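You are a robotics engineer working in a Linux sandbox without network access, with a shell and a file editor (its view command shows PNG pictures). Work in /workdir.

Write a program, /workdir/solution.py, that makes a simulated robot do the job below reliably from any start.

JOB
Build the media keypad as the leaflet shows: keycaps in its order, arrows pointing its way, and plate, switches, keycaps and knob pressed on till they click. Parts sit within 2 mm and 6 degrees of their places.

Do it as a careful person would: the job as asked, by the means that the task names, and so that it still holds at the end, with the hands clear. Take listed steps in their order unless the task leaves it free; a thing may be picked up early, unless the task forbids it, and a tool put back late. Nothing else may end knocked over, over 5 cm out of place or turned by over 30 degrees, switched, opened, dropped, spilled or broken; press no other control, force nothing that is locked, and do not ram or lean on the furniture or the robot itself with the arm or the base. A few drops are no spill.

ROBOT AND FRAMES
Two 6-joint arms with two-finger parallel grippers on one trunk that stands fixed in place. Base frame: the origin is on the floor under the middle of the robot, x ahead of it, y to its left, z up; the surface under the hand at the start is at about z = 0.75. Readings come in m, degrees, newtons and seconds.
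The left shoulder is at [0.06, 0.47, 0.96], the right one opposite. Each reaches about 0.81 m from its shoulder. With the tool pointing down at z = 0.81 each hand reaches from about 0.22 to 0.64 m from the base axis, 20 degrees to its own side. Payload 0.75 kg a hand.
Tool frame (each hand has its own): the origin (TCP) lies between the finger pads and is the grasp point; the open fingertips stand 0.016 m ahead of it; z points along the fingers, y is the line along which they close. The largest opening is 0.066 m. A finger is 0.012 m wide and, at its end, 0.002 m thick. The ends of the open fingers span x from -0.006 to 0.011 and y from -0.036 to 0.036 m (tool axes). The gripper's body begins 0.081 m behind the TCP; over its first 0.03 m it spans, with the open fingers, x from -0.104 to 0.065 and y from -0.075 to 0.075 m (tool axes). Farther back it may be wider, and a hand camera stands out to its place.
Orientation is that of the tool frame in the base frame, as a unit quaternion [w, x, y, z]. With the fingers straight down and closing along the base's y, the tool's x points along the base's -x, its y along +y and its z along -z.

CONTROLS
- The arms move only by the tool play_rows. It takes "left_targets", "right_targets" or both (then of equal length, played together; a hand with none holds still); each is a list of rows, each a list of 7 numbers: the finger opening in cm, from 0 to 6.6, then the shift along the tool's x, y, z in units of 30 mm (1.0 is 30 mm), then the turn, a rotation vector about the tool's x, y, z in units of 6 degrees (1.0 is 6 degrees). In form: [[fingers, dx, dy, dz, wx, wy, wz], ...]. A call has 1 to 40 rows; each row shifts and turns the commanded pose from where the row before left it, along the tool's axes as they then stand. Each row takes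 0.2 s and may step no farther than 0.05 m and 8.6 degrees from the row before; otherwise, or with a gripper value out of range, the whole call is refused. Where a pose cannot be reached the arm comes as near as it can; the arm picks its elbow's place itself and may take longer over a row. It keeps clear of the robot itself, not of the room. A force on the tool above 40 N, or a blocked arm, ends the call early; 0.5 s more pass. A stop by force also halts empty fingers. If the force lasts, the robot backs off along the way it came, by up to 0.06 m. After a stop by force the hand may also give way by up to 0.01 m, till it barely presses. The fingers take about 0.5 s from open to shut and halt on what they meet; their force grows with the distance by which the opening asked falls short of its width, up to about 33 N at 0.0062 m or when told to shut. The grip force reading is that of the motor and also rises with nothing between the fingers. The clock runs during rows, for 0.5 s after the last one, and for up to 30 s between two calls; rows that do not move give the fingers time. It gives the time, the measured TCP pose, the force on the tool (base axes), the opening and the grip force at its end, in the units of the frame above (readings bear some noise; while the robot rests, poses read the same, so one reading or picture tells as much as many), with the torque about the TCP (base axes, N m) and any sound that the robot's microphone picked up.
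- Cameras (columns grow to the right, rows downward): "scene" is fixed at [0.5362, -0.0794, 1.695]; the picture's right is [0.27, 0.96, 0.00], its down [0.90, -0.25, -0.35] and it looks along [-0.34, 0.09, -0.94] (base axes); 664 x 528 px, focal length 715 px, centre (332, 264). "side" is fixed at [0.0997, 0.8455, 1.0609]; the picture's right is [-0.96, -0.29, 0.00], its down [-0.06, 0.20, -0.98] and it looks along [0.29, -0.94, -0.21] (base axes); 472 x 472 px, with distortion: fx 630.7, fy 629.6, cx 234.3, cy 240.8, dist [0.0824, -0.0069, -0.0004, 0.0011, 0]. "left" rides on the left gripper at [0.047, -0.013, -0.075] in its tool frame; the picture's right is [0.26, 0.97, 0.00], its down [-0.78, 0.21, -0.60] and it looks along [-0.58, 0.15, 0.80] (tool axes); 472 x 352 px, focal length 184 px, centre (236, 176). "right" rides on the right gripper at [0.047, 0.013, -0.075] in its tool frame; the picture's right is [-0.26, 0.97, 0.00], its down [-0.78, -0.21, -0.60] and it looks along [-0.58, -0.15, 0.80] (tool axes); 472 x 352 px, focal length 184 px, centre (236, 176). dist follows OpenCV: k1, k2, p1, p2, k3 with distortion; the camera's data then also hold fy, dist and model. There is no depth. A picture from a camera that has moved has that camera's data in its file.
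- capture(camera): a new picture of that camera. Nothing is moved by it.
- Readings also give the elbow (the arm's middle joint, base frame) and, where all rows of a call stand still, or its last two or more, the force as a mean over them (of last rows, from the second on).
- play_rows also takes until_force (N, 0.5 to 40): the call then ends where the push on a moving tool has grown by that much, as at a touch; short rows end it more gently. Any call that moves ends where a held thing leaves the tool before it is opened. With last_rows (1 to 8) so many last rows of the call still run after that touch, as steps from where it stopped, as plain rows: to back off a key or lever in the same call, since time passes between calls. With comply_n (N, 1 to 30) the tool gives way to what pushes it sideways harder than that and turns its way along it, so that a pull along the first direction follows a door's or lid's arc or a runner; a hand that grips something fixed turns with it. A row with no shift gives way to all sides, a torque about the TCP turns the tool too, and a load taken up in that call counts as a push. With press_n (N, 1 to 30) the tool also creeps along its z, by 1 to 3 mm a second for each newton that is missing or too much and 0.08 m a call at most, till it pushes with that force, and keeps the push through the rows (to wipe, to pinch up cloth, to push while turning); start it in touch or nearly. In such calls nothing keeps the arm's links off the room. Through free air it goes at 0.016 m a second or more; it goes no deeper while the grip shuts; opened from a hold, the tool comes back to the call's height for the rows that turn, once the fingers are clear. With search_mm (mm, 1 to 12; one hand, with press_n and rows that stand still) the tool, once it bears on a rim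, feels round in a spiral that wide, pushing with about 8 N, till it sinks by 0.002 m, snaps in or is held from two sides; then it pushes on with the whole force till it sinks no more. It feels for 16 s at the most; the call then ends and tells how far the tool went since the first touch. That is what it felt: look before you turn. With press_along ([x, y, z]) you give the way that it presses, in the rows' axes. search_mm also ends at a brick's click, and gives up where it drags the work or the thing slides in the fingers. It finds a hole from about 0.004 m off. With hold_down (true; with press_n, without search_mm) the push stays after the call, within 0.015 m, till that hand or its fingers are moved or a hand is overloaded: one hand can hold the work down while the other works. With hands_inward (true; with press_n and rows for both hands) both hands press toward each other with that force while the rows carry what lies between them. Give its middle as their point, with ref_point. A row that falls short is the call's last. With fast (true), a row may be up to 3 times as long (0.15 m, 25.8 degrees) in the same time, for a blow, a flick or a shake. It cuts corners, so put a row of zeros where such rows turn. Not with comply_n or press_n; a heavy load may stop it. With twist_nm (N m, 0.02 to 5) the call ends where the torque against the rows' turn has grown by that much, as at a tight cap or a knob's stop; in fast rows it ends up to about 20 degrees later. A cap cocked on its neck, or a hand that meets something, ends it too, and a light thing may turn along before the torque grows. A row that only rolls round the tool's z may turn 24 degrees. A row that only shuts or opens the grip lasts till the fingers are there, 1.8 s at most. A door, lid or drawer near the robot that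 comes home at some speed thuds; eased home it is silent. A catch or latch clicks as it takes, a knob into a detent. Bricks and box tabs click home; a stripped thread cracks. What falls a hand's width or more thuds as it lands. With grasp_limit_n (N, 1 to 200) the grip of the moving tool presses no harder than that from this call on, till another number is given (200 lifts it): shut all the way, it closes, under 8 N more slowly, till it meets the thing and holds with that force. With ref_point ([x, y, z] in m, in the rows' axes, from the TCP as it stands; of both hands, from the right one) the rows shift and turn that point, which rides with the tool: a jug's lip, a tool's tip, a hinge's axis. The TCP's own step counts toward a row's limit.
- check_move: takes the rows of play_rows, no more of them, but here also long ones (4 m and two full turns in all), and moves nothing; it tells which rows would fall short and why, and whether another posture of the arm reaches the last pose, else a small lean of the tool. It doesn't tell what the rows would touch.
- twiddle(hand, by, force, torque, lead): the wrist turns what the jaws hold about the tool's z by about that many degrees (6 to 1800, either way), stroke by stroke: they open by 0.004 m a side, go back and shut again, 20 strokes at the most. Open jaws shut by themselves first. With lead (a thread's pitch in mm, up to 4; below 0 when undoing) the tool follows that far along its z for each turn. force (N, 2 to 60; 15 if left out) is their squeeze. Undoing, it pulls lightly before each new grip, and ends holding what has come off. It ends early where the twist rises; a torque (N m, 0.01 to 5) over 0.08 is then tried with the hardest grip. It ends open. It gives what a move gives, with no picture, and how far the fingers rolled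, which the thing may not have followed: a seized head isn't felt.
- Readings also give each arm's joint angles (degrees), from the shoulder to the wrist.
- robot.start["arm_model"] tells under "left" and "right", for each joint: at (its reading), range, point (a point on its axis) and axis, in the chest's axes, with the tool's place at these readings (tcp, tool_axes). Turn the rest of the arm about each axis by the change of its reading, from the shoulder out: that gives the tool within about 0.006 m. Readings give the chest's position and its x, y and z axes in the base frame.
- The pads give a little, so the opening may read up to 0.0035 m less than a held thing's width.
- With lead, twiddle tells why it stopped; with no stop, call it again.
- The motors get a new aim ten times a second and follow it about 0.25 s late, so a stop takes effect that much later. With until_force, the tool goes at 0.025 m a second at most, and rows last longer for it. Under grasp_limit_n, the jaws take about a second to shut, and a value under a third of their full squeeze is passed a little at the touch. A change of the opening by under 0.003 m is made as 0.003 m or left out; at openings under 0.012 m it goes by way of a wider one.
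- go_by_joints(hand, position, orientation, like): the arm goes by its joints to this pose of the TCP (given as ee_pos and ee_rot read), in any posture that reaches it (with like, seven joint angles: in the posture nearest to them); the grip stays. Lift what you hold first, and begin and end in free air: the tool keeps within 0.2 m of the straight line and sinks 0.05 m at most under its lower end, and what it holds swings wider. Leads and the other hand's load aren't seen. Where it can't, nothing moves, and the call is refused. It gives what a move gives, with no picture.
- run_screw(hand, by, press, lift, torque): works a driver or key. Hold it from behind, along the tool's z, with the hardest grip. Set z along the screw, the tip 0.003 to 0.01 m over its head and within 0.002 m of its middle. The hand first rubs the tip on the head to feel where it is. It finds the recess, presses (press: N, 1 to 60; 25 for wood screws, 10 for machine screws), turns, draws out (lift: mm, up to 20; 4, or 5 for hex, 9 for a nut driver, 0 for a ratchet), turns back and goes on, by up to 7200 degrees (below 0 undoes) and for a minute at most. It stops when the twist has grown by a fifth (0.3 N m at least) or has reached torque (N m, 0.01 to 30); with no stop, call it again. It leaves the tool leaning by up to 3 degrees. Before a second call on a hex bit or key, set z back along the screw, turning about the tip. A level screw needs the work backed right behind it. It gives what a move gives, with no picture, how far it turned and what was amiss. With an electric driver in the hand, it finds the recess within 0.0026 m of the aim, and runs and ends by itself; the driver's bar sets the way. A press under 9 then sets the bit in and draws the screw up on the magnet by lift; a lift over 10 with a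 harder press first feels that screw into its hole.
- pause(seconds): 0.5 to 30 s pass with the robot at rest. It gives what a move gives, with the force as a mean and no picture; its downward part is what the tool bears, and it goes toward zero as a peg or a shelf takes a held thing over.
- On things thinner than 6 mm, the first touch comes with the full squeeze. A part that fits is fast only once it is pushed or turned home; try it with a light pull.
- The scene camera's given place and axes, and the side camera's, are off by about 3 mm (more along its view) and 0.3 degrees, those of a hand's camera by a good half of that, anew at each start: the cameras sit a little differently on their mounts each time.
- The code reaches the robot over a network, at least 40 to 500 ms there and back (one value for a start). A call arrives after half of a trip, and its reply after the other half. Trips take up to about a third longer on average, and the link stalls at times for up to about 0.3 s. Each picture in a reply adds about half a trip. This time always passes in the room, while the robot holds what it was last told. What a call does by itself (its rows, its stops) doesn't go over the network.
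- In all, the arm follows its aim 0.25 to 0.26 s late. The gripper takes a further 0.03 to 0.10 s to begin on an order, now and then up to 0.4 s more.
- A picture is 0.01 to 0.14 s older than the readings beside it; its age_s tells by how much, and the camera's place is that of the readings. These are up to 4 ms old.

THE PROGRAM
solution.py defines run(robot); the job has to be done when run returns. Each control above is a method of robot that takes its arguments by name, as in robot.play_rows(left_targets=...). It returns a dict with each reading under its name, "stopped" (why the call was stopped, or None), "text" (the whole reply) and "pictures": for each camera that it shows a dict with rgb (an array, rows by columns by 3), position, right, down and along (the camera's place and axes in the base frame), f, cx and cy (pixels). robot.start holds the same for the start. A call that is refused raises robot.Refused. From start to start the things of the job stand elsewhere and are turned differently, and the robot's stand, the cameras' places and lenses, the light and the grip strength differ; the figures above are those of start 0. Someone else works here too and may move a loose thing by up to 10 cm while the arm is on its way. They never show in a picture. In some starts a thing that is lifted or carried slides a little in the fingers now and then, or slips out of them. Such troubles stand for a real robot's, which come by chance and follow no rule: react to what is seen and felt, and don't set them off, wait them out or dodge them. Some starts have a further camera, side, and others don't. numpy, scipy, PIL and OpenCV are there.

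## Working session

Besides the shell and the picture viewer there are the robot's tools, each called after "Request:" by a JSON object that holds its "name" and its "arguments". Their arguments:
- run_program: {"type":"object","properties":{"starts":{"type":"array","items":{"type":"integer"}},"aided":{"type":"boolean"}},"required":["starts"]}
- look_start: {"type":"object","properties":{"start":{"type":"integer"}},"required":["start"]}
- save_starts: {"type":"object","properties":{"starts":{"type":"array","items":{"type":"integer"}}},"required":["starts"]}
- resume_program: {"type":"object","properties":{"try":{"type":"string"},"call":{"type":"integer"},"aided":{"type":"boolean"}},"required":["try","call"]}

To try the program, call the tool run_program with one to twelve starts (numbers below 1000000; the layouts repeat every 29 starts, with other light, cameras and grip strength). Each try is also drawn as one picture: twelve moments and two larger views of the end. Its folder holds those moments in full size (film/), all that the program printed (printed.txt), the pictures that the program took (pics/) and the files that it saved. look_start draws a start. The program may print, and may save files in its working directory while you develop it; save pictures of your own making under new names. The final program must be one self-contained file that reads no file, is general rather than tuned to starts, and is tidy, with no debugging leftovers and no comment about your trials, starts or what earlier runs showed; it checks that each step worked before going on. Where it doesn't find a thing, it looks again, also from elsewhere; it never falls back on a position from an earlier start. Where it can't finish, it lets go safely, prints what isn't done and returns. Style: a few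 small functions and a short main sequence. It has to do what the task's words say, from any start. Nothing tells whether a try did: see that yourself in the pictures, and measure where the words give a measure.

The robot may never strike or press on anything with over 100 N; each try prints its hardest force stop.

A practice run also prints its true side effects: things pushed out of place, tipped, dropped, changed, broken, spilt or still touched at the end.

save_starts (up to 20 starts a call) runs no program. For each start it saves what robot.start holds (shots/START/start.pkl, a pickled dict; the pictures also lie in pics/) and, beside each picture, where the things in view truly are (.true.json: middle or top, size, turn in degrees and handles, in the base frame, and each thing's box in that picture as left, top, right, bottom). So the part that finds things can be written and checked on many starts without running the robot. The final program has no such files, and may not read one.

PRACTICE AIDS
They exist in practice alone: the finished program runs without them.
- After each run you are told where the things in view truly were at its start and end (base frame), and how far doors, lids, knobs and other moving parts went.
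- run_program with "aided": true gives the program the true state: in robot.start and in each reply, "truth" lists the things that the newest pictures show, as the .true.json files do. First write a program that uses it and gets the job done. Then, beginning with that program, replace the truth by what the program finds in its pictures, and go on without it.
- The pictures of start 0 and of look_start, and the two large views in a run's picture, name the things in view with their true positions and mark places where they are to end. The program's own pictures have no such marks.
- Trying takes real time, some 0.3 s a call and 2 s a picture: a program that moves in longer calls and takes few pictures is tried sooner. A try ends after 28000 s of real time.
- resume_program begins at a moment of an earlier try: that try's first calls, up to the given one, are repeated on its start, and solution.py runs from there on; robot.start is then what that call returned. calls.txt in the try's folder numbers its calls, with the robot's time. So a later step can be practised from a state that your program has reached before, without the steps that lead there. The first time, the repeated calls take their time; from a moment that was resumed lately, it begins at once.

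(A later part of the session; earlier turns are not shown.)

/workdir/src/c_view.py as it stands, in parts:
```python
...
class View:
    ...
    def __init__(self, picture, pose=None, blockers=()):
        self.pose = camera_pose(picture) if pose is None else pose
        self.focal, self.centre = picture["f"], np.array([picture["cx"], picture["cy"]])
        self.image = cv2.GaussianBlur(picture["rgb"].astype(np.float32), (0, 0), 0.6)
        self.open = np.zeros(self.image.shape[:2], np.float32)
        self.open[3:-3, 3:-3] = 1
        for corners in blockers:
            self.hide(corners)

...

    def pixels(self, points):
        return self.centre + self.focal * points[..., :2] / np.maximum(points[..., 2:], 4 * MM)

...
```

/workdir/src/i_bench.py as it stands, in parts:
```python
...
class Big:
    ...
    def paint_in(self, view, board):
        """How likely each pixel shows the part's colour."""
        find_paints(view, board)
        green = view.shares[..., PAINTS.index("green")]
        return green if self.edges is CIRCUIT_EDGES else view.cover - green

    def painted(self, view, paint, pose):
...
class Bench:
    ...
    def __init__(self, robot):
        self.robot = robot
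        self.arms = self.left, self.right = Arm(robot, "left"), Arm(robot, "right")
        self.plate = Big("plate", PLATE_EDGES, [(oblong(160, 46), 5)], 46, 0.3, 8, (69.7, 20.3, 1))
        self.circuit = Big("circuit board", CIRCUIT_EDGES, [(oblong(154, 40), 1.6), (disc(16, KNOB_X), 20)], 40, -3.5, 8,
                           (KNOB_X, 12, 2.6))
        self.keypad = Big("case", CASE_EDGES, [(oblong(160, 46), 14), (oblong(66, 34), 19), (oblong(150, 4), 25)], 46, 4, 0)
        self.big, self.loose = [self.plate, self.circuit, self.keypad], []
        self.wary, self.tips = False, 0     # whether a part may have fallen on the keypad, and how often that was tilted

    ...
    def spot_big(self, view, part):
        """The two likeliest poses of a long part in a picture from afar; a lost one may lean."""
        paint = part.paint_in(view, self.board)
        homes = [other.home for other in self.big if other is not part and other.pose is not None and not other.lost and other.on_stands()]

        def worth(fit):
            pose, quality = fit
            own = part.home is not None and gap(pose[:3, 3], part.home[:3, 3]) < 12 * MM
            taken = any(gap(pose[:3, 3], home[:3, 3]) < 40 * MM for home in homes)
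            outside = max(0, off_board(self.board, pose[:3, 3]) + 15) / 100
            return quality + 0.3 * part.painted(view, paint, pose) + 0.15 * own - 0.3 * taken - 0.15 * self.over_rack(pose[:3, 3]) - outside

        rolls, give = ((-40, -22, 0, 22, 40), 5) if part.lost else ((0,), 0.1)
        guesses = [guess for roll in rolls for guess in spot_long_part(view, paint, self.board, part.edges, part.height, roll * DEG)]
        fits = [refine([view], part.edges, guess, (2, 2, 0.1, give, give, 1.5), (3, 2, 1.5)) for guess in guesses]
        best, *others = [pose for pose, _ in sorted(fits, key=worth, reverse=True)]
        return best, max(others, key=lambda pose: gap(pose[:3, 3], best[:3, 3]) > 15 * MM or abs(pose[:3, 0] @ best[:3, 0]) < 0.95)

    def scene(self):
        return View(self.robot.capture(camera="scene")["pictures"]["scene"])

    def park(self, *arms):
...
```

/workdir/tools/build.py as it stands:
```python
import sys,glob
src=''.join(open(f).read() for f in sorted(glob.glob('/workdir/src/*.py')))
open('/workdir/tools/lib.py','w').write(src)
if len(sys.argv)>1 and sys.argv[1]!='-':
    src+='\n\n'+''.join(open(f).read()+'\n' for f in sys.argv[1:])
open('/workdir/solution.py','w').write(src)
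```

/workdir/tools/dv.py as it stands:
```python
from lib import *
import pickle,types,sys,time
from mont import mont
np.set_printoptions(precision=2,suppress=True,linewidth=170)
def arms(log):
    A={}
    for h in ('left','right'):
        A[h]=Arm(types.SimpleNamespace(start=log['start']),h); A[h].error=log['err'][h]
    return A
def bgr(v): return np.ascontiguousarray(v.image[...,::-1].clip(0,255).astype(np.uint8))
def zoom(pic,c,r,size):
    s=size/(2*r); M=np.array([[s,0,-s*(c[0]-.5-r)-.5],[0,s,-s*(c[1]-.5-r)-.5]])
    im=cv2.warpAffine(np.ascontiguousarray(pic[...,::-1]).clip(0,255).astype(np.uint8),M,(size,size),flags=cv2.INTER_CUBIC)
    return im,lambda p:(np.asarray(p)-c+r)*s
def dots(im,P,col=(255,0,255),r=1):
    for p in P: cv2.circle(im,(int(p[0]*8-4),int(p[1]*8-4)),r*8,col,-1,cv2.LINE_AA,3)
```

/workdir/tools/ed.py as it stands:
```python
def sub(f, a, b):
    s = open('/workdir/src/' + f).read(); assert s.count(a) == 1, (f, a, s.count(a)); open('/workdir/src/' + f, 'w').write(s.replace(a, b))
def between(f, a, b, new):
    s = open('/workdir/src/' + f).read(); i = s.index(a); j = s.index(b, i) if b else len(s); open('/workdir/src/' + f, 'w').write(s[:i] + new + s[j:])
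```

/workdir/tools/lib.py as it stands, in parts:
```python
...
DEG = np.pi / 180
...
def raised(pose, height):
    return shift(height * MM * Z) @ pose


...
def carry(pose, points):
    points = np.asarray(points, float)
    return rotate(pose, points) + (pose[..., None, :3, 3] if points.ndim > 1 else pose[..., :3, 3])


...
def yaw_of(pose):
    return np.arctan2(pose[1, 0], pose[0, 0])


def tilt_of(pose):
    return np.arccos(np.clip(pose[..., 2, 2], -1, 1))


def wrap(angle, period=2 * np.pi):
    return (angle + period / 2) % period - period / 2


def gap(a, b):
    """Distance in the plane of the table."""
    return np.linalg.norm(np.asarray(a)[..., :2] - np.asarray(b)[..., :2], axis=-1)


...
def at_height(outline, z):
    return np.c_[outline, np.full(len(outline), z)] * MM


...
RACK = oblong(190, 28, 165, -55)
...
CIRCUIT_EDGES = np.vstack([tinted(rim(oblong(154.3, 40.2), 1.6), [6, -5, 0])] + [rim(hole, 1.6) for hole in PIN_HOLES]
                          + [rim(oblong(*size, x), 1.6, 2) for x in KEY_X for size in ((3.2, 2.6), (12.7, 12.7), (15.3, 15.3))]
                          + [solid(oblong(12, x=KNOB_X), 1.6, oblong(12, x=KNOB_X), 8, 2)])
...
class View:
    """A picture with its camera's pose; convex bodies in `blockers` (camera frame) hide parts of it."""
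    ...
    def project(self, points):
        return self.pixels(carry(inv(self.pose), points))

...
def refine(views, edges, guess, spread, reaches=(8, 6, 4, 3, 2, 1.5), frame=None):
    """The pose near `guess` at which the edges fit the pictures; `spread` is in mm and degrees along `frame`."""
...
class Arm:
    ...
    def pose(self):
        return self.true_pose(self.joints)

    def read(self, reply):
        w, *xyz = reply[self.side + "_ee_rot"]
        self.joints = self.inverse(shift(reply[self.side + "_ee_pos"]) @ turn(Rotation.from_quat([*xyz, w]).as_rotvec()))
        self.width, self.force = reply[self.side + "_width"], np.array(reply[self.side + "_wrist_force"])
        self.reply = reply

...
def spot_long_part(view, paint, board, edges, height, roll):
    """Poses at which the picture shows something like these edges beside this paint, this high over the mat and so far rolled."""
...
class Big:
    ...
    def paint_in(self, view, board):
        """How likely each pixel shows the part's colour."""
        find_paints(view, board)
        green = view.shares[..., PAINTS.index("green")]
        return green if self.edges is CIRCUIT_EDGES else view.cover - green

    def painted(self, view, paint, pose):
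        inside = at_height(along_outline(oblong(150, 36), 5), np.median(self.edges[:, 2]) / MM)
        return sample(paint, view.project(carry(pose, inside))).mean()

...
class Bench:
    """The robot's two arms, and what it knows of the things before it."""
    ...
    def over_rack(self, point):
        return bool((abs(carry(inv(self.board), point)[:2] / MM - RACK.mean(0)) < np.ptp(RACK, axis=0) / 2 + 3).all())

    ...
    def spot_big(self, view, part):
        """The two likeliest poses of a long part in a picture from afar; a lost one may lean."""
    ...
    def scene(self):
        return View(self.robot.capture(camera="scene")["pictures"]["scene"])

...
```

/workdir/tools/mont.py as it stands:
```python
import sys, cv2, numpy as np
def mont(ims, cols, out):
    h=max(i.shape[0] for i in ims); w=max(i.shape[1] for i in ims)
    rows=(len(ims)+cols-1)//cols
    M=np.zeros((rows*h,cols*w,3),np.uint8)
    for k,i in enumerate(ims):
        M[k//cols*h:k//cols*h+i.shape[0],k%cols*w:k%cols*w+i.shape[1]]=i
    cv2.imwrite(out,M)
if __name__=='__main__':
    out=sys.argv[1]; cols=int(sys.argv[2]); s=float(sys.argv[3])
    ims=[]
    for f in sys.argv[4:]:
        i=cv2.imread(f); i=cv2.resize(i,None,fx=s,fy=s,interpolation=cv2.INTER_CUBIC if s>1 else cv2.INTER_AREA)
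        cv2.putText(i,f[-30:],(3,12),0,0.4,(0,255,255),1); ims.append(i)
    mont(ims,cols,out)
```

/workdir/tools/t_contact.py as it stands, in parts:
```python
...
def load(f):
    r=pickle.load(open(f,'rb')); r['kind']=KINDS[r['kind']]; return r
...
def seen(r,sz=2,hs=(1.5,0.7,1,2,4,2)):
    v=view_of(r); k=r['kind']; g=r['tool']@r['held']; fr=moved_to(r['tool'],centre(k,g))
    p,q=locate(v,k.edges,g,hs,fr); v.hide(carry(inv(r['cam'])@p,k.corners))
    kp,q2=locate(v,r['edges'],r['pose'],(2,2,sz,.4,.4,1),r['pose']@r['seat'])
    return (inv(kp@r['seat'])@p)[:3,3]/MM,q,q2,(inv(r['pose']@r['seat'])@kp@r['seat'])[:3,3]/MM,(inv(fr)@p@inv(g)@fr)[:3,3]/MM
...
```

```bash
cd /workdir; cat src/j_plan.py src/d_arm.py
```

```text
# ---------------------------------------------------------------- choosing grasps

APPROACH = 30               # mm along the fingers
REGRASP = 10                # the cost of setting a part down and taking it anew
YAWS, LEANS, SLANTS = np.arange(0, 360, 30), np.arange(-50, 51, 5), np.arange(0, 360, 5)


def gripping(height, slant=0.0, depth=0.0, x=0.0):
    """The tool's pose in a part's frame, its tips `depth` past the point at this height."""
    return pointing_down(np.array([x, 0, height]) * MM, 0, slant) @ shift(depth * MM * Z - FINGERTIP)


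def opening(kind):
    return (kind.width + 8) * MM


def strain(arm, poses):
    """How awkward these poses are for the arm; infinite where it cannot come and go."""
    q = np.array([arm.joints_for(each) for each in (poses, backed(poses, APPROACH), raised(poses, 25))])
    slack = np.minimum(q - LOWEST, HIGHEST - q).min(0) / DEG
    cost = np.exp(-slack.clip(0) / [2, 2, 11, 10, 5, 4]) @ [4, 4, 16, 4, 4, 4] + 8 * (1 + poses[..., 2, 2])
    for failure in arm.shunned:
        cost += 12 * (abs(poses - failure) < [0.4, 0.4, 0.4, 12 * MM]).all((-2, -1))
    return np.where((slack > 0).all(-1) & (poses[..., 2, 2] < -0.5), cost, np.inf)


def effort(arm, poses, relief, width):
    """The strain of these poses, plus a cost for how near the hand comes to other things."""
    cost = strain(arm, poses)
    room = relief.room(carry(poses[cost < np.inf], hand_points(width)))
    cost[cost < np.inf] += np.where(room < -2, np.inf, 16 * np.exp(-room / 2))
    return cost


def free_spots(bench, relief):
    """Clear places on the mat, spread out from where both hands reach."""
    points = carry(bench.board, at_height(np.mgrid[-270:271:6, -78:79:6].reshape(2, -1).T, 0))
    room = relief.room(points[:, None] + at_height(np.vstack([disc(26, corners=16), disc(12, corners=6)]), 1))
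    order = np.argsort(abs(points[:, 1]) + abs(points[:, 0] - 0.33) / 2 - room * 0.01)
    spots = []
    for point in points[order][room[order] >= 5]:
        if all(gap(point, spot) > 25 * MM for spot in spots):
            spots.append(point)
    return shift(spots[:30])


def wall_spots(bench, relief):
    spots = bench.board @ WALL_SPOTS
    return spots[relief.room(carry(spots, at_height(np.mgrid[-16:1:4, -12:13:4].reshape(2, -1).T, -7))) >= 2]


class Regrasps:
    """The cheapest ways of getting a held part upright into the left hand by setting it down and taking it anew.

    A grasp's slant is the angle between the fingers and the part's own down, about the line along which they close.
    """

    def __init__(self, bench, kind, relief):
        free = free_spots(bench, relief)
        self.spots = np.concatenate([free, wall_spots(bench, relief)]) if PROPPED in kind.rests else free
        poses = self.spots[:, None, None] @ about(Z, YAWS * DEG)[:, None] @ gripping(4.5, LEANS * DEG)
        self.efforts = np.array([effort(arm, poses, relief, opening(kind)) for arm in bench.arms])     # arm, spot, yaw, lean
        straight = np.max([np.roll(self.efforts[0, :, :, len(LEANS) // 2], 3 * i, 1) for i in range(4)], 0)
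        at_wall = (np.arange(len(self.spots)) >= len(free))[:, None]
        self.holding = np.full((2, len(SLANTS)), np.inf)                                              # arm, slant
        for _ in range(5):
            self.letting_go = np.full((len(SLANTS), *straight.shape), np.inf)                          # tilt, spot, yaw
            for rest in kind.rests:
                taking = [(self.efforts + self.holding[:, None, None, np.round((LEANS - tilt) / 5).astype(int) % 72]).min((0, 3))
                          for tilt in (rest, -rest)]
                lying_so = np.minimum(taking[0], np.roll(taking[1], 6, 1))
                if rest in (0, 180):
                    lying_so = np.minimum(lying_so, np.roll(lying_so, 3, 1))
                if rest == 0:
                    lying_so = np.minimum(lying_so, straight)
                lying_so = np.where(at_wall & (YAWS == 0) if rest == PROPPED else ~at_wall, lying_so, np.inf)
                for tilt, cost in ((rest, lying_so), (-rest, np.roll(lying_so, 6, 1))):
                    topple = (wrap(SLANTS - tilt, 360) / (8 if rest else 17)) ** 4
                    self.letting_go = np.minimum(self.letting_go, REGRASP + cost + topple[:, None, None])
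            self.holding = np.array([[self.placings(hand, slant).min() for slant in SLANTS] for hand in (0, 1)])

    def placings(self, hand, slant):
        """The whole cost by spot, yaw and lean at which this hand may set the part down."""
        return self.efforts[hand] + np.moveaxis(self.letting_go[np.round((LEANS - slant) / 5).astype(int) % 72], 0, -1)

    def best_placing(self, hand, slant):
        costs = self.placings(hand, slant)
        spot, yaw, lean = np.unravel_index(np.argmin(costs), costs.shape)
        return self.spots[spot] @ pointing_down(0 * Z, YAWS[yaw] * DEG, LEANS[lean] * DEG)


def choose_grasp(bench, thing, seat, reluctance):
    """The arm and grasp with which best to take the part, and that grasp's effort; `reluctance` weighs against regrasps."""
    kind, relief = thing.kind, bench.relief(without=thing)
    turns = about(Z, np.linspace(0, 2 * np.pi, max(4, kind.turns), endpoint=False))
    fitting = strain(bench.left, seat @ HALF_TURNS @ gripping(kind.hold)).clip(0, 999)
    grasps = turns @ gripping(kind.hold)
    costs = effort(bench.left, thing.pose @ grasps, relief, opening(kind))
    costs += [fitting[0], np.inf, fitting[1], np.inf] if kind.turns == 1 else fitting.min()
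    options = [(costs - fitting.min(), bench.left, grasps)]
    if options[0][0].min() > REGRASP + reluctance:
        for arm, onward in zip(bench.arms, Regrasps(bench, kind, relief).holding):
            for x, height, fault in [(0, 4.5, 0), (0, 7.8, 8)] + [(-4, 4.5, 4), (4, 4.5, 4)] * (kind is not KNOB):
                grasps = turns[:, None] @ gripping(kind.middle, SLANTS * DEG, max(kind.middle - height, -0.8), x)
                costs = effort(arm, thing.pose @ grasps, relief, opening(kind)) + onward + fault + reluctance
                options.append((costs.ravel(), arm, grasps.reshape(-1, 4, 4)))
    costs, arm, grasps = min(options, key=lambda option: option[0].min())
    grasp = grasps[np.argmin(costs)]
    return arm, grasp, effort(arm, thing.pose @ grasp[None], relief, opening(kind))[0] if costs.min() < np.inf else np.inf


def choose_any_grasp(bench, thing):
    """Like `choose_grasp`, for a hemmed-in part that may be taken by any two sides or corners; also gives the opening."""
    relief, corners, options = bench.relief(without=thing), carry(thing.pose, thing.kind.corners), []
    low = corners[:, 2].min()
    for spin in about(Z, np.arange(0, 360, 10) * DEG):
        tools = shift([*thing.point[:2], low]) @ spin @ gripping(max(4.5, (thing.point[2] - low) / MM - 2), LEANS * DEG)
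        width = 2 * abs((corners - thing.point) @ spin[:3, 1]).max() + 6 * MM
        for arm in bench.arms:
            costs = effort(arm, tools, relief, width) + (width - opening(thing.kind)) / (2 * MM)
            options.append((arm, inv(thing.pose) @ tools[np.argmin(costs)], costs.min(), width))
    return min(options, key=lambda option: option[2])


def seated_tools(bench, seat):
    """The poses at which the left hand, with its fingers across the keypad, has the part that it holds in the seat."""
    arm = bench.left
    tools = seat @ about(Z, np.linspace(0, 2 * np.pi, arm.part.turns, endpoint=False)) @ inv(arm.held)
    across = abs(tools[:, 1, 1])
    return bench.keypad.pose @ tools[(across > max(0.95, across.max() - 1e-3)) & (tools[:, 2, 2] < -0.95)]


# ---------------------------------------------------------------- the arms

UPPER_ARM, FOREARM, HAND = np.array([0.0595, 0, 0.3]), 0.3, 0.1997
LOWEST = np.array([-170, -100, 28, -120, 14, -170]) * DEG
HIGHEST = np.array([170, 66, 170, 120, 122, 170]) * DEG
SAG = np.array([0, -0.95, -0.55, 0, 0, 0]) * DEG
FRICTION = np.array([0.28, 0.62, 0.36, 0.13, 0.1, 0.28]) * DEG
USUAL_LEAD = np.array([SAG - FRICTION, SAG + FRICTION])     # of the aim, for joints that turn down and up
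STIFFNESS = np.array([43, 265, 227, 10.4, 37.1, 10.4])
FINGERTIP = np.array([3.5, 0, 16]) * MM
ERROR_SPREAD = np.r_[np.array([1, 1, 1, 2.5, 2.5, 3]) * DEG, [2 * MM] * 3, [0.15 * DEG] * 3, 6 * MM, 6 * MM, 2 * MM]


def finger_corners(side, width):
    """The corners of one finger in the tool frame."""
    profile = [(-1.5, 0, 16), (8.5, 0, 16), (-1.5, 2.5, 16), (8.5, 2.5, 16), (-22, 5, -40), (31, 5, -36),
               (-20, 31, -42), (21, 28, -38), (-22, 5, -80), (24, 5, -80), (-22, 33, -80), (33, 33, -55)]
    return (np.array(profile) * MM + [0, width / 2, 0]) * [1, side, 1]


def rows_needed(poses):
    """Into how many rows the way through these evenly spaced poses has to be split."""
    steps = inv(poses[:-1]) @ poses[1:]
    sizes = np.linalg.norm(steps[:, :3, 3], axis=1) / (45 * MM), np.linalg.norm(rotation_vector(steps), axis=1) / (8 * DEG)
    return int(np.max(sizes) * len(steps)) + 1


class Arm:
    """One arm. Its poses are true ones: the readings corrected by the errors that `calibrate` finds."""

    def __init__(self, robot, side):
        self.robot, self.side = robot, side
        model = robot.start["arm_model"][side]
        self.shoulder = np.add(model["point"][1], robot.start["chest position"])
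        self.handed = np.sign(model["axis"][0][2])
        self.error = np.zeros(15)           # joint offsets, camera mount, shift against the board
        self.lead = USUAL_LEAD
        self.read(robot.start)
        self.aim, self.grip, self.clicks = self.joints.copy(), self.width, 0
        self.part, self.held, self.span = None, None, 0     # what is in the hand, its pose there, and its width
        self.shunned = []                   # poses of grasps that were begun and did not succeed
        self.mount = inv(self.forward(self.joints)) @ camera_pose(robot.start["pictures"][side])

    def forward(self, q):
        a = np.moveaxis(q, -1, 0)
        return (shift(self.shoulder) @ about(Z, a[0]) @ about(Y, a[1]) @ shift(UPPER_ARM) @ about(Y, a[2])
                @ shift(FOREARM * Z) @ about(Z, a[3]) @ about(Y, a[4]) @ shift(HAND * Z) @ about(Z, a[5]))

    def inverse(self, pose):
        x, y, z = np.moveaxis(pose[..., :3, 3] - HAND * pose[..., :3, 2] - self.shoulder, -1, 0)
        upper, crank = np.linalg.norm(UPPER_ARM), np.arctan2(UPPER_ARM[0], UPPER_ARM[2])
        bend = np.arccos(np.clip((x * x + y * y + z * z - upper ** 2 - FOREARM ** 2) / (2 * upper * FOREARM), -1, 1))
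        swing = np.arctan2(y, x)
        pitch = np.arctan2(np.hypot(x, y), z) - np.arctan2(FOREARM * np.sin(bend), upper + FOREARM * np.cos(bend))
        wrist = about(Y, -pitch - bend) @ about(Z, -swing) @ pose
        return np.stack([swing, pitch - crank, bend + crank, np.arctan2(wrist[..., 1, 2], wrist[..., 0, 2]),
                         tilt_of(wrist), np.arctan2(wrist[..., 2, 1], -wrist[..., 2, 0])], -1)

    def true_pose(self, q, error=None):
        error = self.error if error is None else error
        return shift(error[12:]) @ self.forward(q + error[:6])

    def true_mount(self, error=None):
        error = self.error if error is None else error
        return shift(error[6:9]) @ self.mount @ turn(error[9:12])

    def joints_for(self, pose):
        return self.inverse(shift(-self.error[12:]) @ pose) - self.error[:6]

    def reaches(self, pose):
        q = self.joints_for(pose)
        return ((q > LOWEST) & (q < HIGHEST)).all(-1)

    @property
    def pose(self):
        return self.true_pose(self.joints)

    def read(self, reply):
        w, *xyz = reply[self.side + "_ee_rot"]
        self.joints = self.inverse(shift(reply[self.side + "_ee_pos"]) @ turn(Rotation.from_quat([*xyz, w]).as_rotvec()))
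        self.width, self.force = reply[self.side + "_width"], np.array(reply[self.side + "_wrist_force"])
        self.reply = reply

    def snap(self):
        """A picture of the hand camera, and the joints at which it was taken."""
        picture = self.robot.capture(camera=self.side)["pictures"][self.side]
        return picture, self.joints

    def view(self, picture, q):
        fingers = [carry(inv(self.true_mount()), finger_corners(side, self.width)) for side in (-1, 1)]
        return View(picture, self.true_pose(q) @ self.true_mount(), fingers)

    def look(self):
        return self.view(*self.snap())

    def aim_for(self, q, sense=0):
        """The aim that brings the joints to q against weight and friction, when they turn in this sense (-1 to 1)."""
        reach = gap(backed(self.forward(q), HAND / MM)[..., :3, 3], self.shoulder)
        load = 1 + np.multiply.outer((reach - 0.4) / 0.55, [0, 1, 1, 0, 0, 0])
        return q + load * (self.lead.mean(0) + sense * (self.lead[1] - self.lead[0]) / 2)

    def order(self, control, aim, **arguments):
        """Calls one of the robot's controls that leaves the joints with this aim."""
        try:
            reply = control(**arguments)
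        except self.robot.Refused as refusal:
            raise Declined(f"the {self.side} arm refused a move: {refusal}")
        self.read(reply)
        self.clicks += any(sound in reply["text"] for sound in ("snap", "click"))
        self.aim = self.joints if reply["stopped"] else aim
        if reply["stopped"]:
            raise Stopped(f"the {self.side} arm was stopped: {reply['stopped']}")

    def swing(self, q):
        """Goes to these joint angles, all joints together."""
        aim = self.aim_for(q)
        pose, d = self.forward(aim), aim / DEG * [self.handed, 1, 1, self.handed, 1, self.handed]
        *xyz, w = Rotation.from_matrix(pose[:3, :3]).as_quat()
        try:
            self.order(self.robot.go_by_joints, aim, hand=self.side, position=pose[:3, 3].tolist(), orientation=[w, *xyz],
                       like=[*d[:2], 0, *d[2:]])
        except Declined:
            self.play([aim])

    def play(self, aims):
        """Plays rows through these joint aims, with more rows between those that lie far apart."""
        path = [self.aim]
        for aim in aims:
            path += list(np.linspace(path[-1], aim, rows_needed(self.forward(np.linspace(path[-1], aim, 9))) + 1)[1:])
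        for first in range(0, len(path) - 1, 40):
            poses = self.forward(np.array(path[first:first + 41]))
            steps = inv(poses[:-1]) @ poses[1:]
            rows = np.c_[np.full(len(steps), min(self.grip * 100, 6.6)), steps[:, :3, 3] / 0.03, rotation_vector(steps) / (6 * DEG)]
            self.order(self.robot.play_rows, path[first + len(steps)], **{self.side + "_targets": rows.tolist()})

    def slide(self, goal, step=15 * MM):
        """Goes straight to the goal."""
        start = self.pose
        swivel, way = rotation_vector(goal @ inv(start)), goal[:3, 3] - start[:3, 3]
        count = int(np.clip(np.ceil(max(np.linalg.norm(way) / step, np.linalg.norm(swivel) / (6 * DEG))), 1, 39))
        share = np.linspace(0, 1, count + 1)[:, None]
        path = self.joints_for(moved_to(turn(share * swivel) @ start, start[:3, 3] + share * way))
        self.play(self.aim_for(path[1:], np.clip(np.diff(path, axis=0) * count / (0.1 * DEG), -1, 1)))

    def settle(self, goal, onward, within=0.7 * MM):
        """Comes to rest at the goal with each joint turning as it will on its way onward, and learns from each miss."""
        q = self.joints_for(goal)
        way = self.joints_for(moved_to(goal, goal[:3, 3] + 4.5 * MM * onward)) - q
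        sense = np.sign(way + np.array([1, 0, 0, 1, 0, 1]) * 0.1 * DEG)
        back = q - 0.7 * way - sense * 0.25 * DEG
        for gain in (0.65, 0.5, 0.4, 0.3, 0.3, 0.3, 0.3, 0.3, 0.3):
            self.play([self.aim_for(back, -1.3 * sense)] * 2 + list(self.aim_for(np.linspace(back, q, 4)[1:], sense)))
            lead = self.lead + gain * np.clip(q - self.joints, -DEG, DEG) * np.where([sense < 0, sense > 0], 1, 0.3)
            self.lead = np.clip(lead, USUAL_LEAD - 1.5 * DEG, USUAL_LEAD + 1.5 * DEG)
            miss = (goal - self.pose)[:3, 3]
            if np.linalg.norm(miss - 0.7 * (miss @ onward) * onward) < within:
                break

    def push(self, rest, force, rows=4):
        """Aims the soft joints past `rest` so that the fingertips press straight down with this force."""
        tips = carry(self.true_pose(rest + np.vstack([np.zeros(6), np.eye(6) * 1e-4])), FINGERTIP)
        aim = self.aim_for(rest) - force * (tips[1:, 2] - tips[0, 2]) / 1e-4 / STIFFNESS
        self.play(np.linspace(self.aim, aim, rows + 1)[1:])

    def set_grip(self, width):
        self.grip = width
        self.play([self.aim])

    def holds(self):
        return self.part is not None and self.span - 3.6 < self.width / MM < self.span + 1.5

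    def check_hold(self):
        if not self.holds():
            raise Trouble(f"the {self.part.name} is not in the {self.side} hand as it should be")

    def take(self, part, pose, width, middle):
        """Shuts the fingers on a bit of the part that lies at this pose; they centre that bit between them."""
        self.set_grip(0)
        held = inv(self.pose) @ pose
        self.part, self.held, self.span = part, shift(-carry(held, middle) * Y) @ held, width
        self.check_hold()
        self.shunned.pop()

    def release(self):
        self.part = None
        self.set_grip((self.span + 11) * MM)
```

```bash
cd /workdir/tools; cat > t_fb5.py <<'EOF'
from dv import *
import glob,re
from multiprocessing import Pool
st=pickle.load(open('/workdir/shots/0/start.pkl','rb'))
d='/workdir/runs/073_start366'; P=pickle.load(open(d+'/pics.pkl','rb'))
S=pickle.load(open(d+'/ck79.pkl','rb'))
b=Bench(types.SimpleNamespace(start=st)); b.board=S['board']; b.leaflet=S['leaflet']
for p,q in zip((b.circuit,b.plate,b.keypad),S['parts']): p.pose,p.home=q['pose'],q['home']
part=b.plate; part.lost=True
sc=P[8]; t=[t for t in sc[5] if 'switch plate' in t['name']][0]
view=View(sc[1]); paint=part.paint_in(view,b.board)
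e=lambda p:'%s T%d y%d'%(((carry(p,[0,0,.0025])-t['centre'])*1000).round(),tilt_of(p)/DEG,wrap(yaw_of(p)-t['yaw']*DEG)/DEG)
F=[]
for roll in (-58,-40,-22,0,22,40,58):
    fits=[refine([view], part.edges, g, (2,2,.1,5,5,1.5),(3,2,1.5)) for g in spot_long_part(view, paint, b.board, part.edges, part.height, roll*DEG)]
    fits=sorted(fits,key=lambda f:-f[1]-.3*part.painted(view,paint,f[0]))
    print(roll)
    for p,q in fits[:3]: print('   ',e(p),'q%.2f paint %.2f rack %d'%(q,part.painted(view,paint,p),b.over_rack(p[:3,3])))
    g=[f for f in fits if gap(f[0][:3,3],t['centre'])<.025]
    for p,q in g[:1]: print('  R',e(p),'q%.2f paint %.2f rack %d'%(q,part.painted(view,paint,p),b.over_rack(p[:3,3])))
c=view.project(np.array(t['centre'])[None])[0]
im,_=zoom(sc[1]['rgb'],c,110,900); cv2.imwrite('/workdir/tmp/a.png',im)
EOF
python3 build.py - >/dev/null 2>&1; cd /workdir; python3 tools/build.py - ; cd tools; python3 t_fb5.py
```

```text
-58
    [  14. -161.   -6.] T61 y-135 q0.50 paint 0.82 rack 1
    [  13. -192.  -12.] T60 y45 q0.50 paint 0.82 rack 1
    [  14. -192.   -6.] T61 y45 q0.49 paint 0.81 rack 1
-40
    [  17. -162.  -10.] T43 y-134 q0.52 paint 0.83 rack 1
    [  17. -162.  -10.] T43 y45 q0.51 paint 0.83 rack 1
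    [  17. -192.  -10.] T43 y45 q0.51 paint 0.82 rack 1
-22
    [ -86. -156.   -9.] T7 y45 q0.49 paint 0.51 rack 0
    [ -86. -165.   -9.] T10 y-135 q0.52 paint 0.41 rack 0
    [ -86. -157.  -10.] T7 y-134 q0.48 paint 0.50 rack 0
0
    [  8. -26. -10.] T11 y-179 q0.42 paint 0.41 rack 0
    [  8. -26. -10.] T11 y0 q0.41 paint 0.41 rack 0
    [ -86. -103.  -10.] T11 y-135 q0.36 paint 0.47 rack 0
22
    [ -86. -156.   -9.] T7 y45 q0.49 paint 0.51 rack 0
    [ -86. -165.   -9.] T10 y-135 q0.52 paint 0.41 rack 0
    [ -86. -157.  -10.] T7 y-134 q0.48 paint 0.50 rack 0
40
    [  17. -192.  -10.] T43 y45 q0.51 paint 0.82 rack 1
    [  17. -192.  -10.] T43 y-134 q0.50 paint 0.82 rack 1
    [  17. -161.  -10.] T43 y-135 q0.49 paint 0.83 rack 1
58
    [  13. -162.  -12.] T60 y45 q0.53 paint 0.83 rack 1
    [  14. -161.   -6.] T61 y45 q0.51 paint 0.83 rack 1
    [  14. -162.   -6.] T61 y-134 q0.51 paint 0.82 rack 1
```

View /workdir/tmp/a.png

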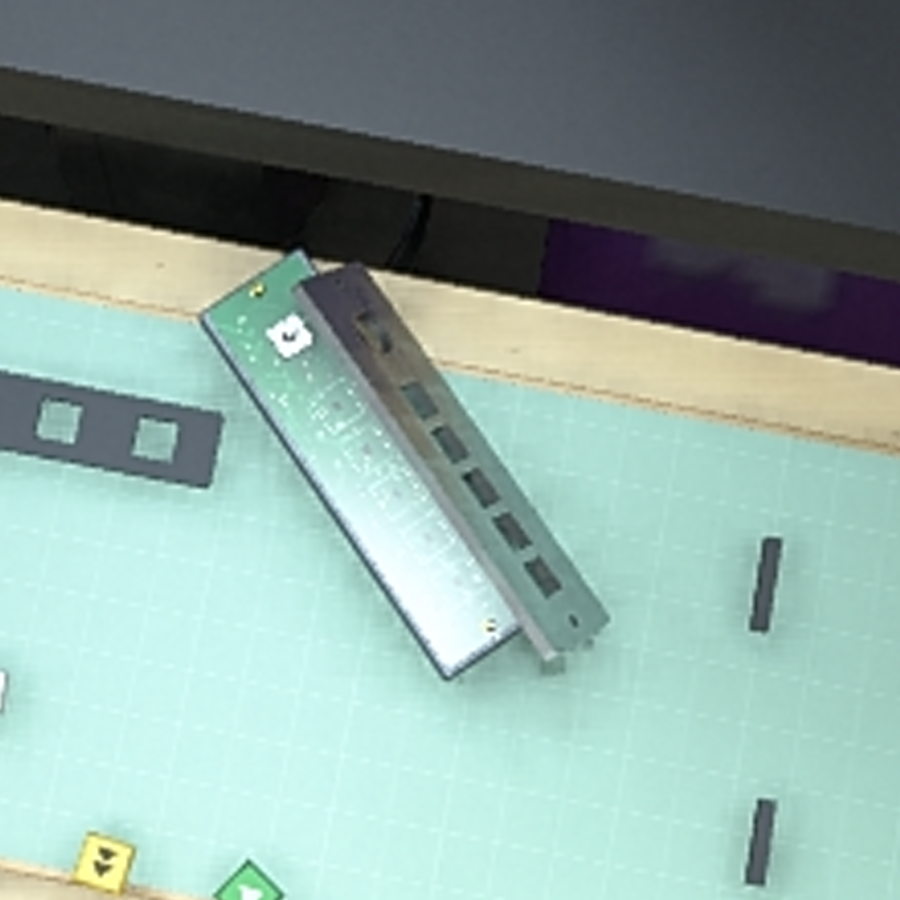

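```bash
cd /workdir; cat src/h_parts.py | sed -n 1,70p; grep -n "RACK\b" src/*.py | head; ls runs | cut -c1-3 | uniq -c | tail -25 | tr '\n' ' '
```

```text
# ---------------------------------------------------------------- recognising small parts

def to_segment(points, a, b):
    """The squared distance from the segment between a and b."""
    x, y, (dx, dy) = points[..., 0] - a[0], points[..., 1] - a[1], b - a
    share = np.clip((x * dx + y * dy) / (dx * dx + dy * dy + 1e-9), 0, 1)
    return (x - share * dx) ** 2 + (y - share * dy) ** 2


def find_paints(view, board):
    """Notes for each pixel how likely it shows each of PAINTS, and any thing at all. The mat sets the white balance."""
    level = np.log(view.image + 5)
    hue = level[..., ::2] - level[..., 1:2]
    spots = view.project(carry(board, at_height(np.mgrid[-285:286:5, -95:96:5].reshape(2, -1).T, 0)))
    on_mat = sample(hue, spots)[(sample(view.open, spots) > 0.99) & (sample(view.image, spots).max(1) < 245)]
    mat = MINT
    for spread in (0.15, 0.08, 0.04):
        weights = np.exp(-((on_mat - mat) ** 2).sum(1) / spread ** 2 / 2)
        mat = (weights @ on_mat + 1e-3 * MINT) / (weights.sum() + 1e-3)
    hue -= (mat - MINT).astype(np.float32)
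    depth = np.linalg.norm(hue, axis=2)
    misfit = [to_segment(hue, 0.55 * np.float32(full), 4 * np.float32(full)) / (0.04 + 0.14 * depth) ** 2 for full in HUES.values()]
    misfit += [(depth / 0.065) ** 2, np.minimum(to_segment(hue, MINT, WOOD), to_segment(hue, WOOD, PLYWOOD)) / 0.05 ** 2]
    *hues, grey, ground = np.exp(-np.minimum(misfit, 50) / 2).astype(np.float32)
    light = level.mean(2)
    light -= cv2.blur(light * ground, (45, 45)) / (cv2.blur(ground, (45, 45)) + 1e-9)
    pale, dark, lit = 1 / (1 + np.exp([-5 * (light + 0.8), 6 * (light + 0.5), -8 * (light + 0.65)]))
    scale = view.open / (sum(hues) + grey + ground + 0.03)
    view.shares = np.dstack([*hues, grey * pale, grey * dark + ground * (1 - lit), ground * lit]) * scale[..., None]
    view.cover = (sum(hues) + grey) * scale


def likeness(view, skin, poses):
    """For each pose, the area (mm²) on which the picture shows the part's paints rather than the ground."""
    placed = (inv(view.pose) @ poses).astype(np.float32)
    facing = np.maximum(-np.einsum("ni,nij->nj", unit(placed[:, :3, 3]), placed[:, :3, :3]) @ skin[:, 3:6].T, 0)
    rows, columns, count = view.shares.shape
    column, row = np.moveaxis(view.pixels(carry(placed, skin[:, :3])).astype(np.int32), -1, 0)
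    cell = (row.clip(0, rows - 1) * columns + column.clip(0, columns - 1)) * count
    return (facing * (view.shares.take(cell + skin[:, 6].astype(int)) - view.shares.take(cell + count - 1))).sum(1)


def off_board(board, points):
    """How far (mm) the points lie outside the board's outline."""
    return (abs(carry(inv(board), points)[..., :2]) / MM - [295, 105]).max(-1)


def floor_under(board, points):
    return board[2, 3] - (off_board(board, points) > 2) * (MAT_Z - TABLE_Z)


def grounded(kind, poses, floor):
    """These poses, raised or lowered till the part stands on the floor."""
    return shift(np.multiply.outer(floor - carry(poses, kind.corners)[..., 2].min(-1), Z)) @ poses


def lying(kind, board, rest, guesses):
    """Poses of a part that rests at this tilt, for rows of x, y, yaw and lean about x and y."""
    points = guesses[:, :3] * [1, 1, 0]
    poses = turn(guesses[:, [3, 4, 2]] * [1, 1, 0]) @ about(Z, guesses[:, 2]) @ about(Y, rest * DEG)
    poses[:, :3, 3] = points - poses[:, :3, 2] * kind.middle * MM
    return grounded(kind, poses, floor_under(board, points))


def search(views, board, point, kind, rest, leaning, random):
    """The likeliest pose near the point for a part that lies at this tilt, or leans from there."""
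    skin = kind.skin[::5] * [1, 1, 1, 5, 5, 5, 1]
    spread = np.array([5 * MM, 5 * MM, 2, 0.45 * leaning, 0.45 * leaning])
    best = np.array([[*point[:2], 0, 0, 0]])
    for count, keep in ((600, 24), (300, 12), (200, 8), (150, 5), (100, 1)):
src/b_shapes.py:60:RACK = oblong(190, 28, 165, -55)
src/b_shapes.py:62:WALL_SPOTS = np.array([spot for outline in [RACK] + STANDS for spot in spots_along(outline)])
src/b_shapes.py:63:RACK_EDGES = np.vstack([rim(RACK, 6.2, 5)] + [rim(oblong(14.6, x=165 + 36 * i, y=-55), 6.2, 4) for i in range(-2, 3)])
src/i_bench.py:69:        blocks = [(self.board, oblong(590, 210), 0), (self.board, RACK, 6.2),
src/i_bench.py:79:        return bool((abs(carry(inv(self.board), point)[:2] / MM - RACK.mean(0)) < np.ptp(RACK, axis=0) / 2 + 3).all())
     10 045      10 050      12 051       1 052       1 053       1 054       1 055       1 056       1 057      10 058       1 059      12 060       1 061       6 062      12 063       1 064       1 065      12 066      12 067      12 068       1 069       1 070       1 071       8 072      12 073 
```

```bash
cd /workdir/tools; cat > t_fb6.py <<'EOF'
from dv import *
import glob,re
from multiprocessing import Pool
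st=pickle.load(open('/workdir/shots/0/start.pkl','rb'))
jobs=[]
for r in sys.argv[1:]:
  for d in sorted(glob.glob(f'/workdir/runs/{r}*')):
    if not glob.glob(d+'/ck*.pkl') or not os.path.exists(d+'/pics.pkl'): continue
    txt=open(d+'/out.txt').read()
    if 'get_ready' not in txt or 'find_big' not in txt: continue
    P=pickle.load(open(d+'/pics.pkl','rb')); names=re.findall(r'> find_big #\d+ t\d+ +(\w+)',txt); seen=set()
    I=[i for i,p in enumerate(P[:-1]) if p[0]=='scene' and P[i+1][7]!='scene' and P[i+1][0] in('survey','find_big')]
    for i,name in zip(I,names):
        if not P[i][5]: continue
        t=[t for t in P[i][5] if {'plate':'switch plate'}.get(name,name) in t['name']]
        if t and name!='case' and t[0]['tilt']<70 and name!='keypad':
            t=t[0]; key=(name,round(t['centre'][0]*100),round(t['centre'][1]*100),round(t['tilt']/4))
            if key not in seen: seen.add(key); jobs.append((d,i,name,t,P[i][1],P[0][1],pickle.load(open(sorted(glob.glob(d+'/ck*.pkl'),key=lambda f:(len(f),f))[0],'rb'))))
pickle.dump(jobs,open('/workdir/tmp/lost.pkl','wb')); print(len(jobs))
EOF
sed -i '1a import os' t_fb6.py; python3 t_fb6.py 05 06 07
cat > t_fb7.py <<'EOF'
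from dv import *
from multiprocessing import Pool
st=pickle.load(open('/workdir/shots/0/start.pkl','rb'))
def one(j):
    d,i,name,t,pic,first,S=j
    b=Bench(types.SimpleNamespace(start=st)); b.board=S['board']; b.leaflet=S['leaflet']
    for p,q in zip((b.circuit,b.plate,b.keypad),S['parts']): p.pose,p.home=q['pose'],q['home']
    part=b.plate if name=='plate' else b.circuit; part.lost=True
    if name=='plate': b.circuit.pose=raised(b.keypad.pose,19)
    b.robot.capture=lambda camera:{'pictures':{'scene':first}}; b.scene()
    b.robot.capture=lambda camera:{'pictures':{'scene':pic}}; v=b.scene()
    t0=time.process_time(); G=b.spot_big(v,part)
    e=lambda p:'%s T%d y%d'%(((carry(p,[0,0,.01 if name!='plate' else .0025])-t['centre'])*1000).round(),tilt_of(p)/DEG,wrap(yaw_of(p)-t['yaw']*DEG)/DEG)
    ok=[gap(p[:3,3],t['centre'])<.02 and abs(wrap(yaw_of(p)-t['yaw']*DEG,np.pi))<.15 and abs(tilt_of(p)/DEG-t['tilt'])<25 for p in G]
    return ok,'%s %d %s T%d %s %s | %s %.0fs'%(d[14:].replace('_start','/'),i,name,t['tilt'],'ok' if ok[0] else '2nd' if ok[1] else 'MISS',e(G[0]),e(G[1]),time.process_time()-t0)
R=[]
for ok,l in Pool(2).imap(one,pickle.load(open('/workdir/tmp/lost.pkl','rb'))):
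    R.append(ok)
    if not ok[0] or len(sys.argv)>1: print(l)
R=np.array(R); print(len(R),R[:,0].sum(),R.any(1).sum())
EOF
time python3 t_fb7.py
```

```text
79
051/227 14 plate T11 MISS [ -49. -246.   -9.] T29 y165 | [ -51. -281.   -9.] T29 y-14 12s
051/59 26 circuit T0 MISS [-13. 227. -11.] T0 y-109 | [-14. 246. -11.] T2 y-108 13s
051/62 8 plate T11 MISS [ -67. -243.    0.] T1 y50 | [ -50. -242.    1.] T1 y-129 13s
063/227 24 plate T11 2nd [ -53. -280.   -9.] T29 y166 | [ 0.  8. -9.] T3 y178 12s
066/405 21 circuit T13 MISS [-80. 246. -11.] T0 y-167 | [-80. 265. -11.] T1 y-167 8s
066/59 39 plate T3 MISS [  21. -340.   12.] T23 y116 | [  20. -551.   11.] T42 y175 10s
073/366 8 plate T52 MISS [  17. -162.  -10.] T43 y-134 | [  17. -192.  -10.] T43 y45 11s
79 72 73
real	8m41.643s
user	14m29.275s
sys	0m36.088s
```

```bash
cd /workdir/tools; cat > t_fb8.py <<'EOF'
from dv import *
J=pickle.load(open('/workdir/tmp/lost.pkl','rb')); ims=[]
bad=['051_start227:14','051_start59:26','051_start62:8','063_start227:24','066_start405:21','066_start59:39','073_start366:8']
for d,i,name,t,pic,first,S in J:
    if '%s:%d'%(d[14:],i) in bad:
        v=View(pic); f=View(first); c=v.project(np.array(t['centre'])[None])[0]
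        ch=np.log((v.image+20)/(f.image+20)); ch=np.clip(np.linalg.norm(ch-np.median(ch,(0,1)),axis=2)/.15-.5,0,1)
        a,_=zoom(pic['rgb'],c,110,330); b,_=zoom(np.dstack([ch*255]*3),c,110,330)
        cv2.putText(a,'%s %s'%(d[14:],name),(3,16),0,.5,(0,255,255),1); ims+=[a,b]
mont(ims,4,'/workdir/tmp/a.png')
EOF
python3 t_fb8.py
```

```text
(no output)
```

View /workdir/tmp/a.png

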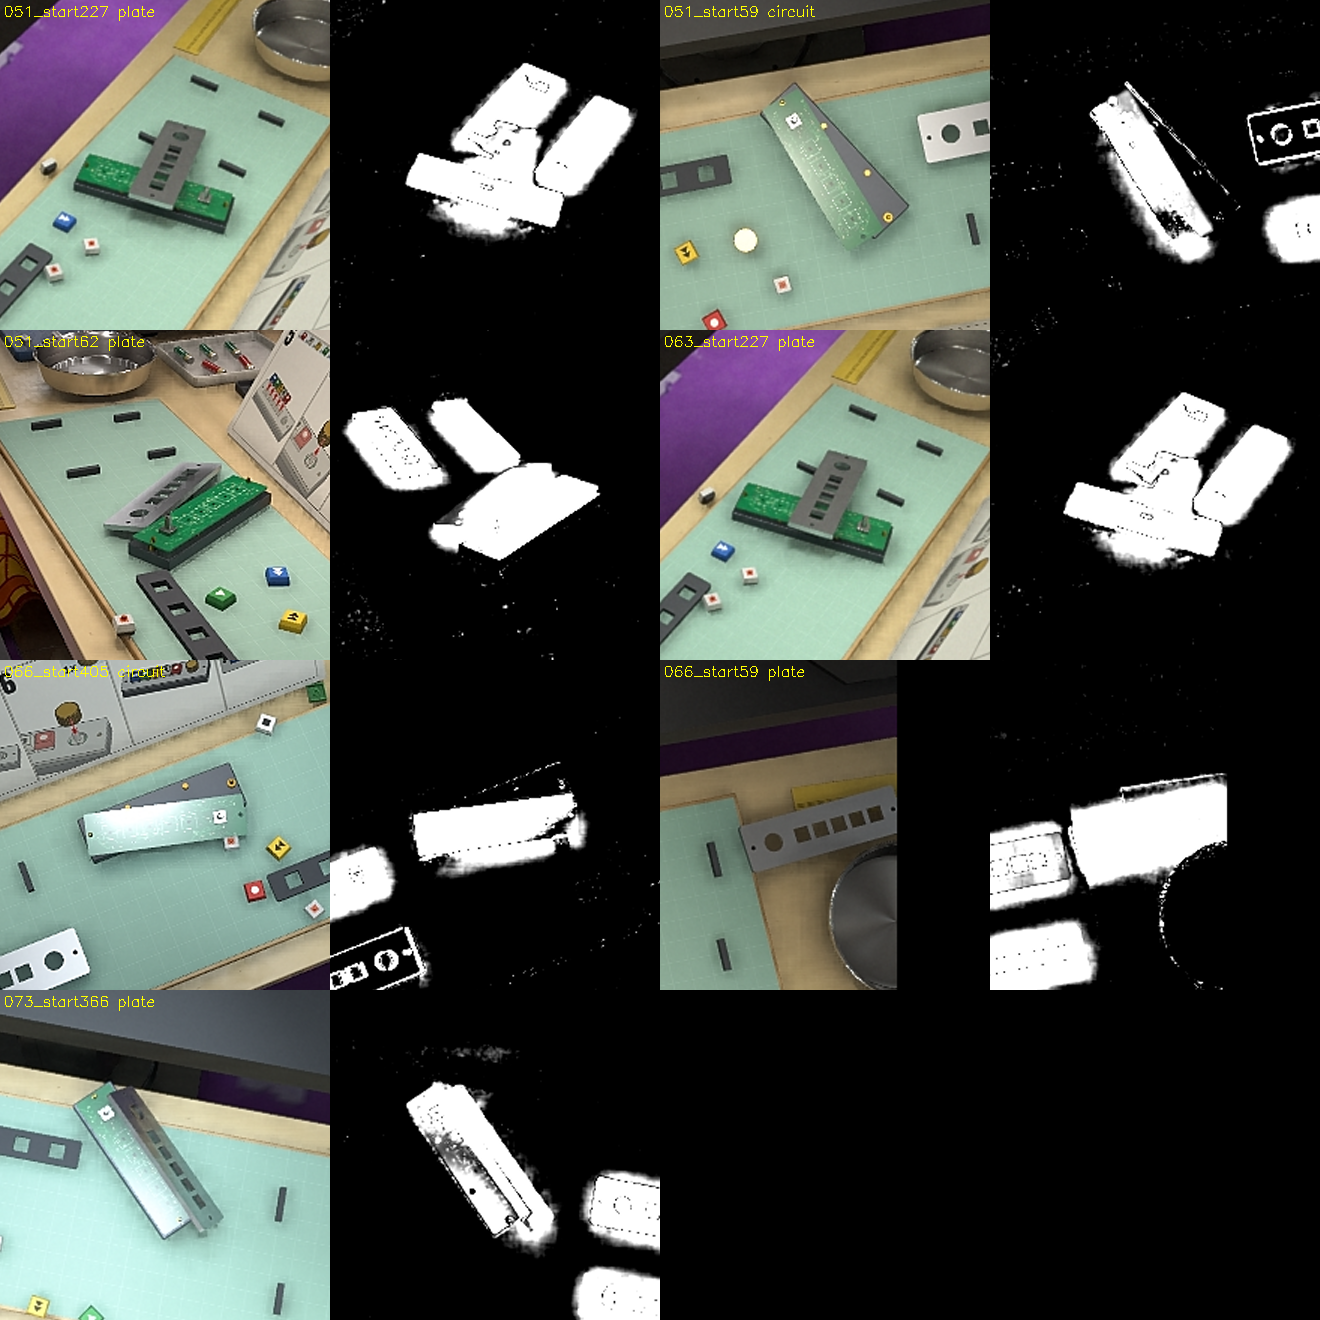

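```bash
cd /workdir; cp -r src bak/src_0120; cd tools; python3 - <<'EOF'
from ed import *
sub('c_view.py',"""        self.open[3:-3, 3:-3] = 1
""","""        self.open[3:-3, 3:-3] = 1
        self.changed = None                 # where it differs from an earlier picture of the same camera
""")
sub('i_bench.py',"""        paint = part.paint_in(view, self.board)
        homes =""","""        paint = part.paint_in(view, self.board)
        if part.lost and view.changed is not None:
            paint = np.maximum(view.changed * (paint + 1) / 2, paint * view.covered_by(carry(part.pose, part.corners)))
        homes =""")
sub('i_bench.py',"""        return green if self.edges is CIRCUIT_EDGES else view.cover - green
""","""        rack = view.covered_by(carry(board, at_height(RACK, 6.2)))
        return green if self.edges is CIRCUIT_EDGES else (view.cover - green) * (1 - rack)
""")
sub('i_bench.py',""" - 0.15 * self.over_rack(pose[:3, 3]) - outside""",""" - outside""")
sub('i_bench.py',"""((-40, -22, 0, 22, 40), 5)""","""((-45, -22, 0, 22, 45), 5)""")
sub('i_bench.py',"""        return View(self.robot.capture(camera="scene")["pictures"]["scene"])
""","""        view = View(self.robot.capture(camera="scene")["pictures"]["scene"])
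        self.first_view = self.first_view or view
        change = np.log((view.image + 20) / (self.first_view.image + 20))
        view.changed = np.clip(np.linalg.norm(change - np.median(change, (0, 1)), axis=2) / 0.15 - 0.5, 0, 1)
        return view
""")
sub('i_bench.py',"""self.big, self.loose = [self.plate, self.circuit, self.keypad], []""","""self.big, self.loose, self.first_view = [self.plate, self.circuit, self.keypad], [], None""")
sub('c_view.py',"""    def pixels(self, points):""","""    def covered_by(self, corners):
        \"\"\"A mask of the pixels that the convex body with these corners (base frame) covers.\"\"\"
        return cv2.fillConvexPoly(0 * self.open, cv2.convexHull(self.project(corners).clip(-9000, 9000).astype(np.int32)), 1)

    def pixels(self, points):""")
EOF
cd ..; python3 tools/build.py -; cd tools
python3 - <<'EOF'
s=open('t_fb7.py').read()
s=s.replace("R=[]\n","""R=[]; J=pickle.load(open('/workdir/tmp/lost.pkl','rb'))
bad=['051_start227:14','051_start59:26','051_start62:8','063_start227:24','066_start405:21','066_start59:39','073_start366:8']
if len(sys.argv)>1: J=[j for j in J if '%s:%d'%(j[0][14:],j[1]) in bad]
""").replace("imap(one,pickle.load(open('/workdir/tmp/lost.pkl','rb')))","imap(one,J)")
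open('t_fb7.py','w').write(s)
EOF
time python3 t_fb7.py bad
```

```text
051/227 14 plate T11 MISS [ 13. -69.  -7.] T46 y90 | [ 32. -65.  -7.] T46 y-89 11s
051/59 26 circuit T0 ok [  2.  -2. -11.] T3 y0 | [-14. -10. -11.] T18 y-179 11s
051/62 8 plate T11 MISS [ 19. -44.   1.] T0 y-9 | [2. 7. 1.] T45 y178 11s
063/227 24 plate T11 MISS [ 11. -69.  -7.] T46 y91 | [ -6. -72.  -8.] T46 y91 11s
066/405 21 circuit T13 MISS [-17.  -3. -16.] T50 y179 | [-12.  26. -14.] T47 y0 10s
066/59 39 plate T3 MISS [  21. -341.   11.] T10 y-63 | [   3. -351.   11.] T23 y116 10s
073/366 8 plate T52 ok [ 2. -1. -9.] T45 y0 | [  7. -25.  -9.] T24 y-179 9s
7 2 2
real	0m41.862s
user	1m10.910s
sys	0m3.003s
```

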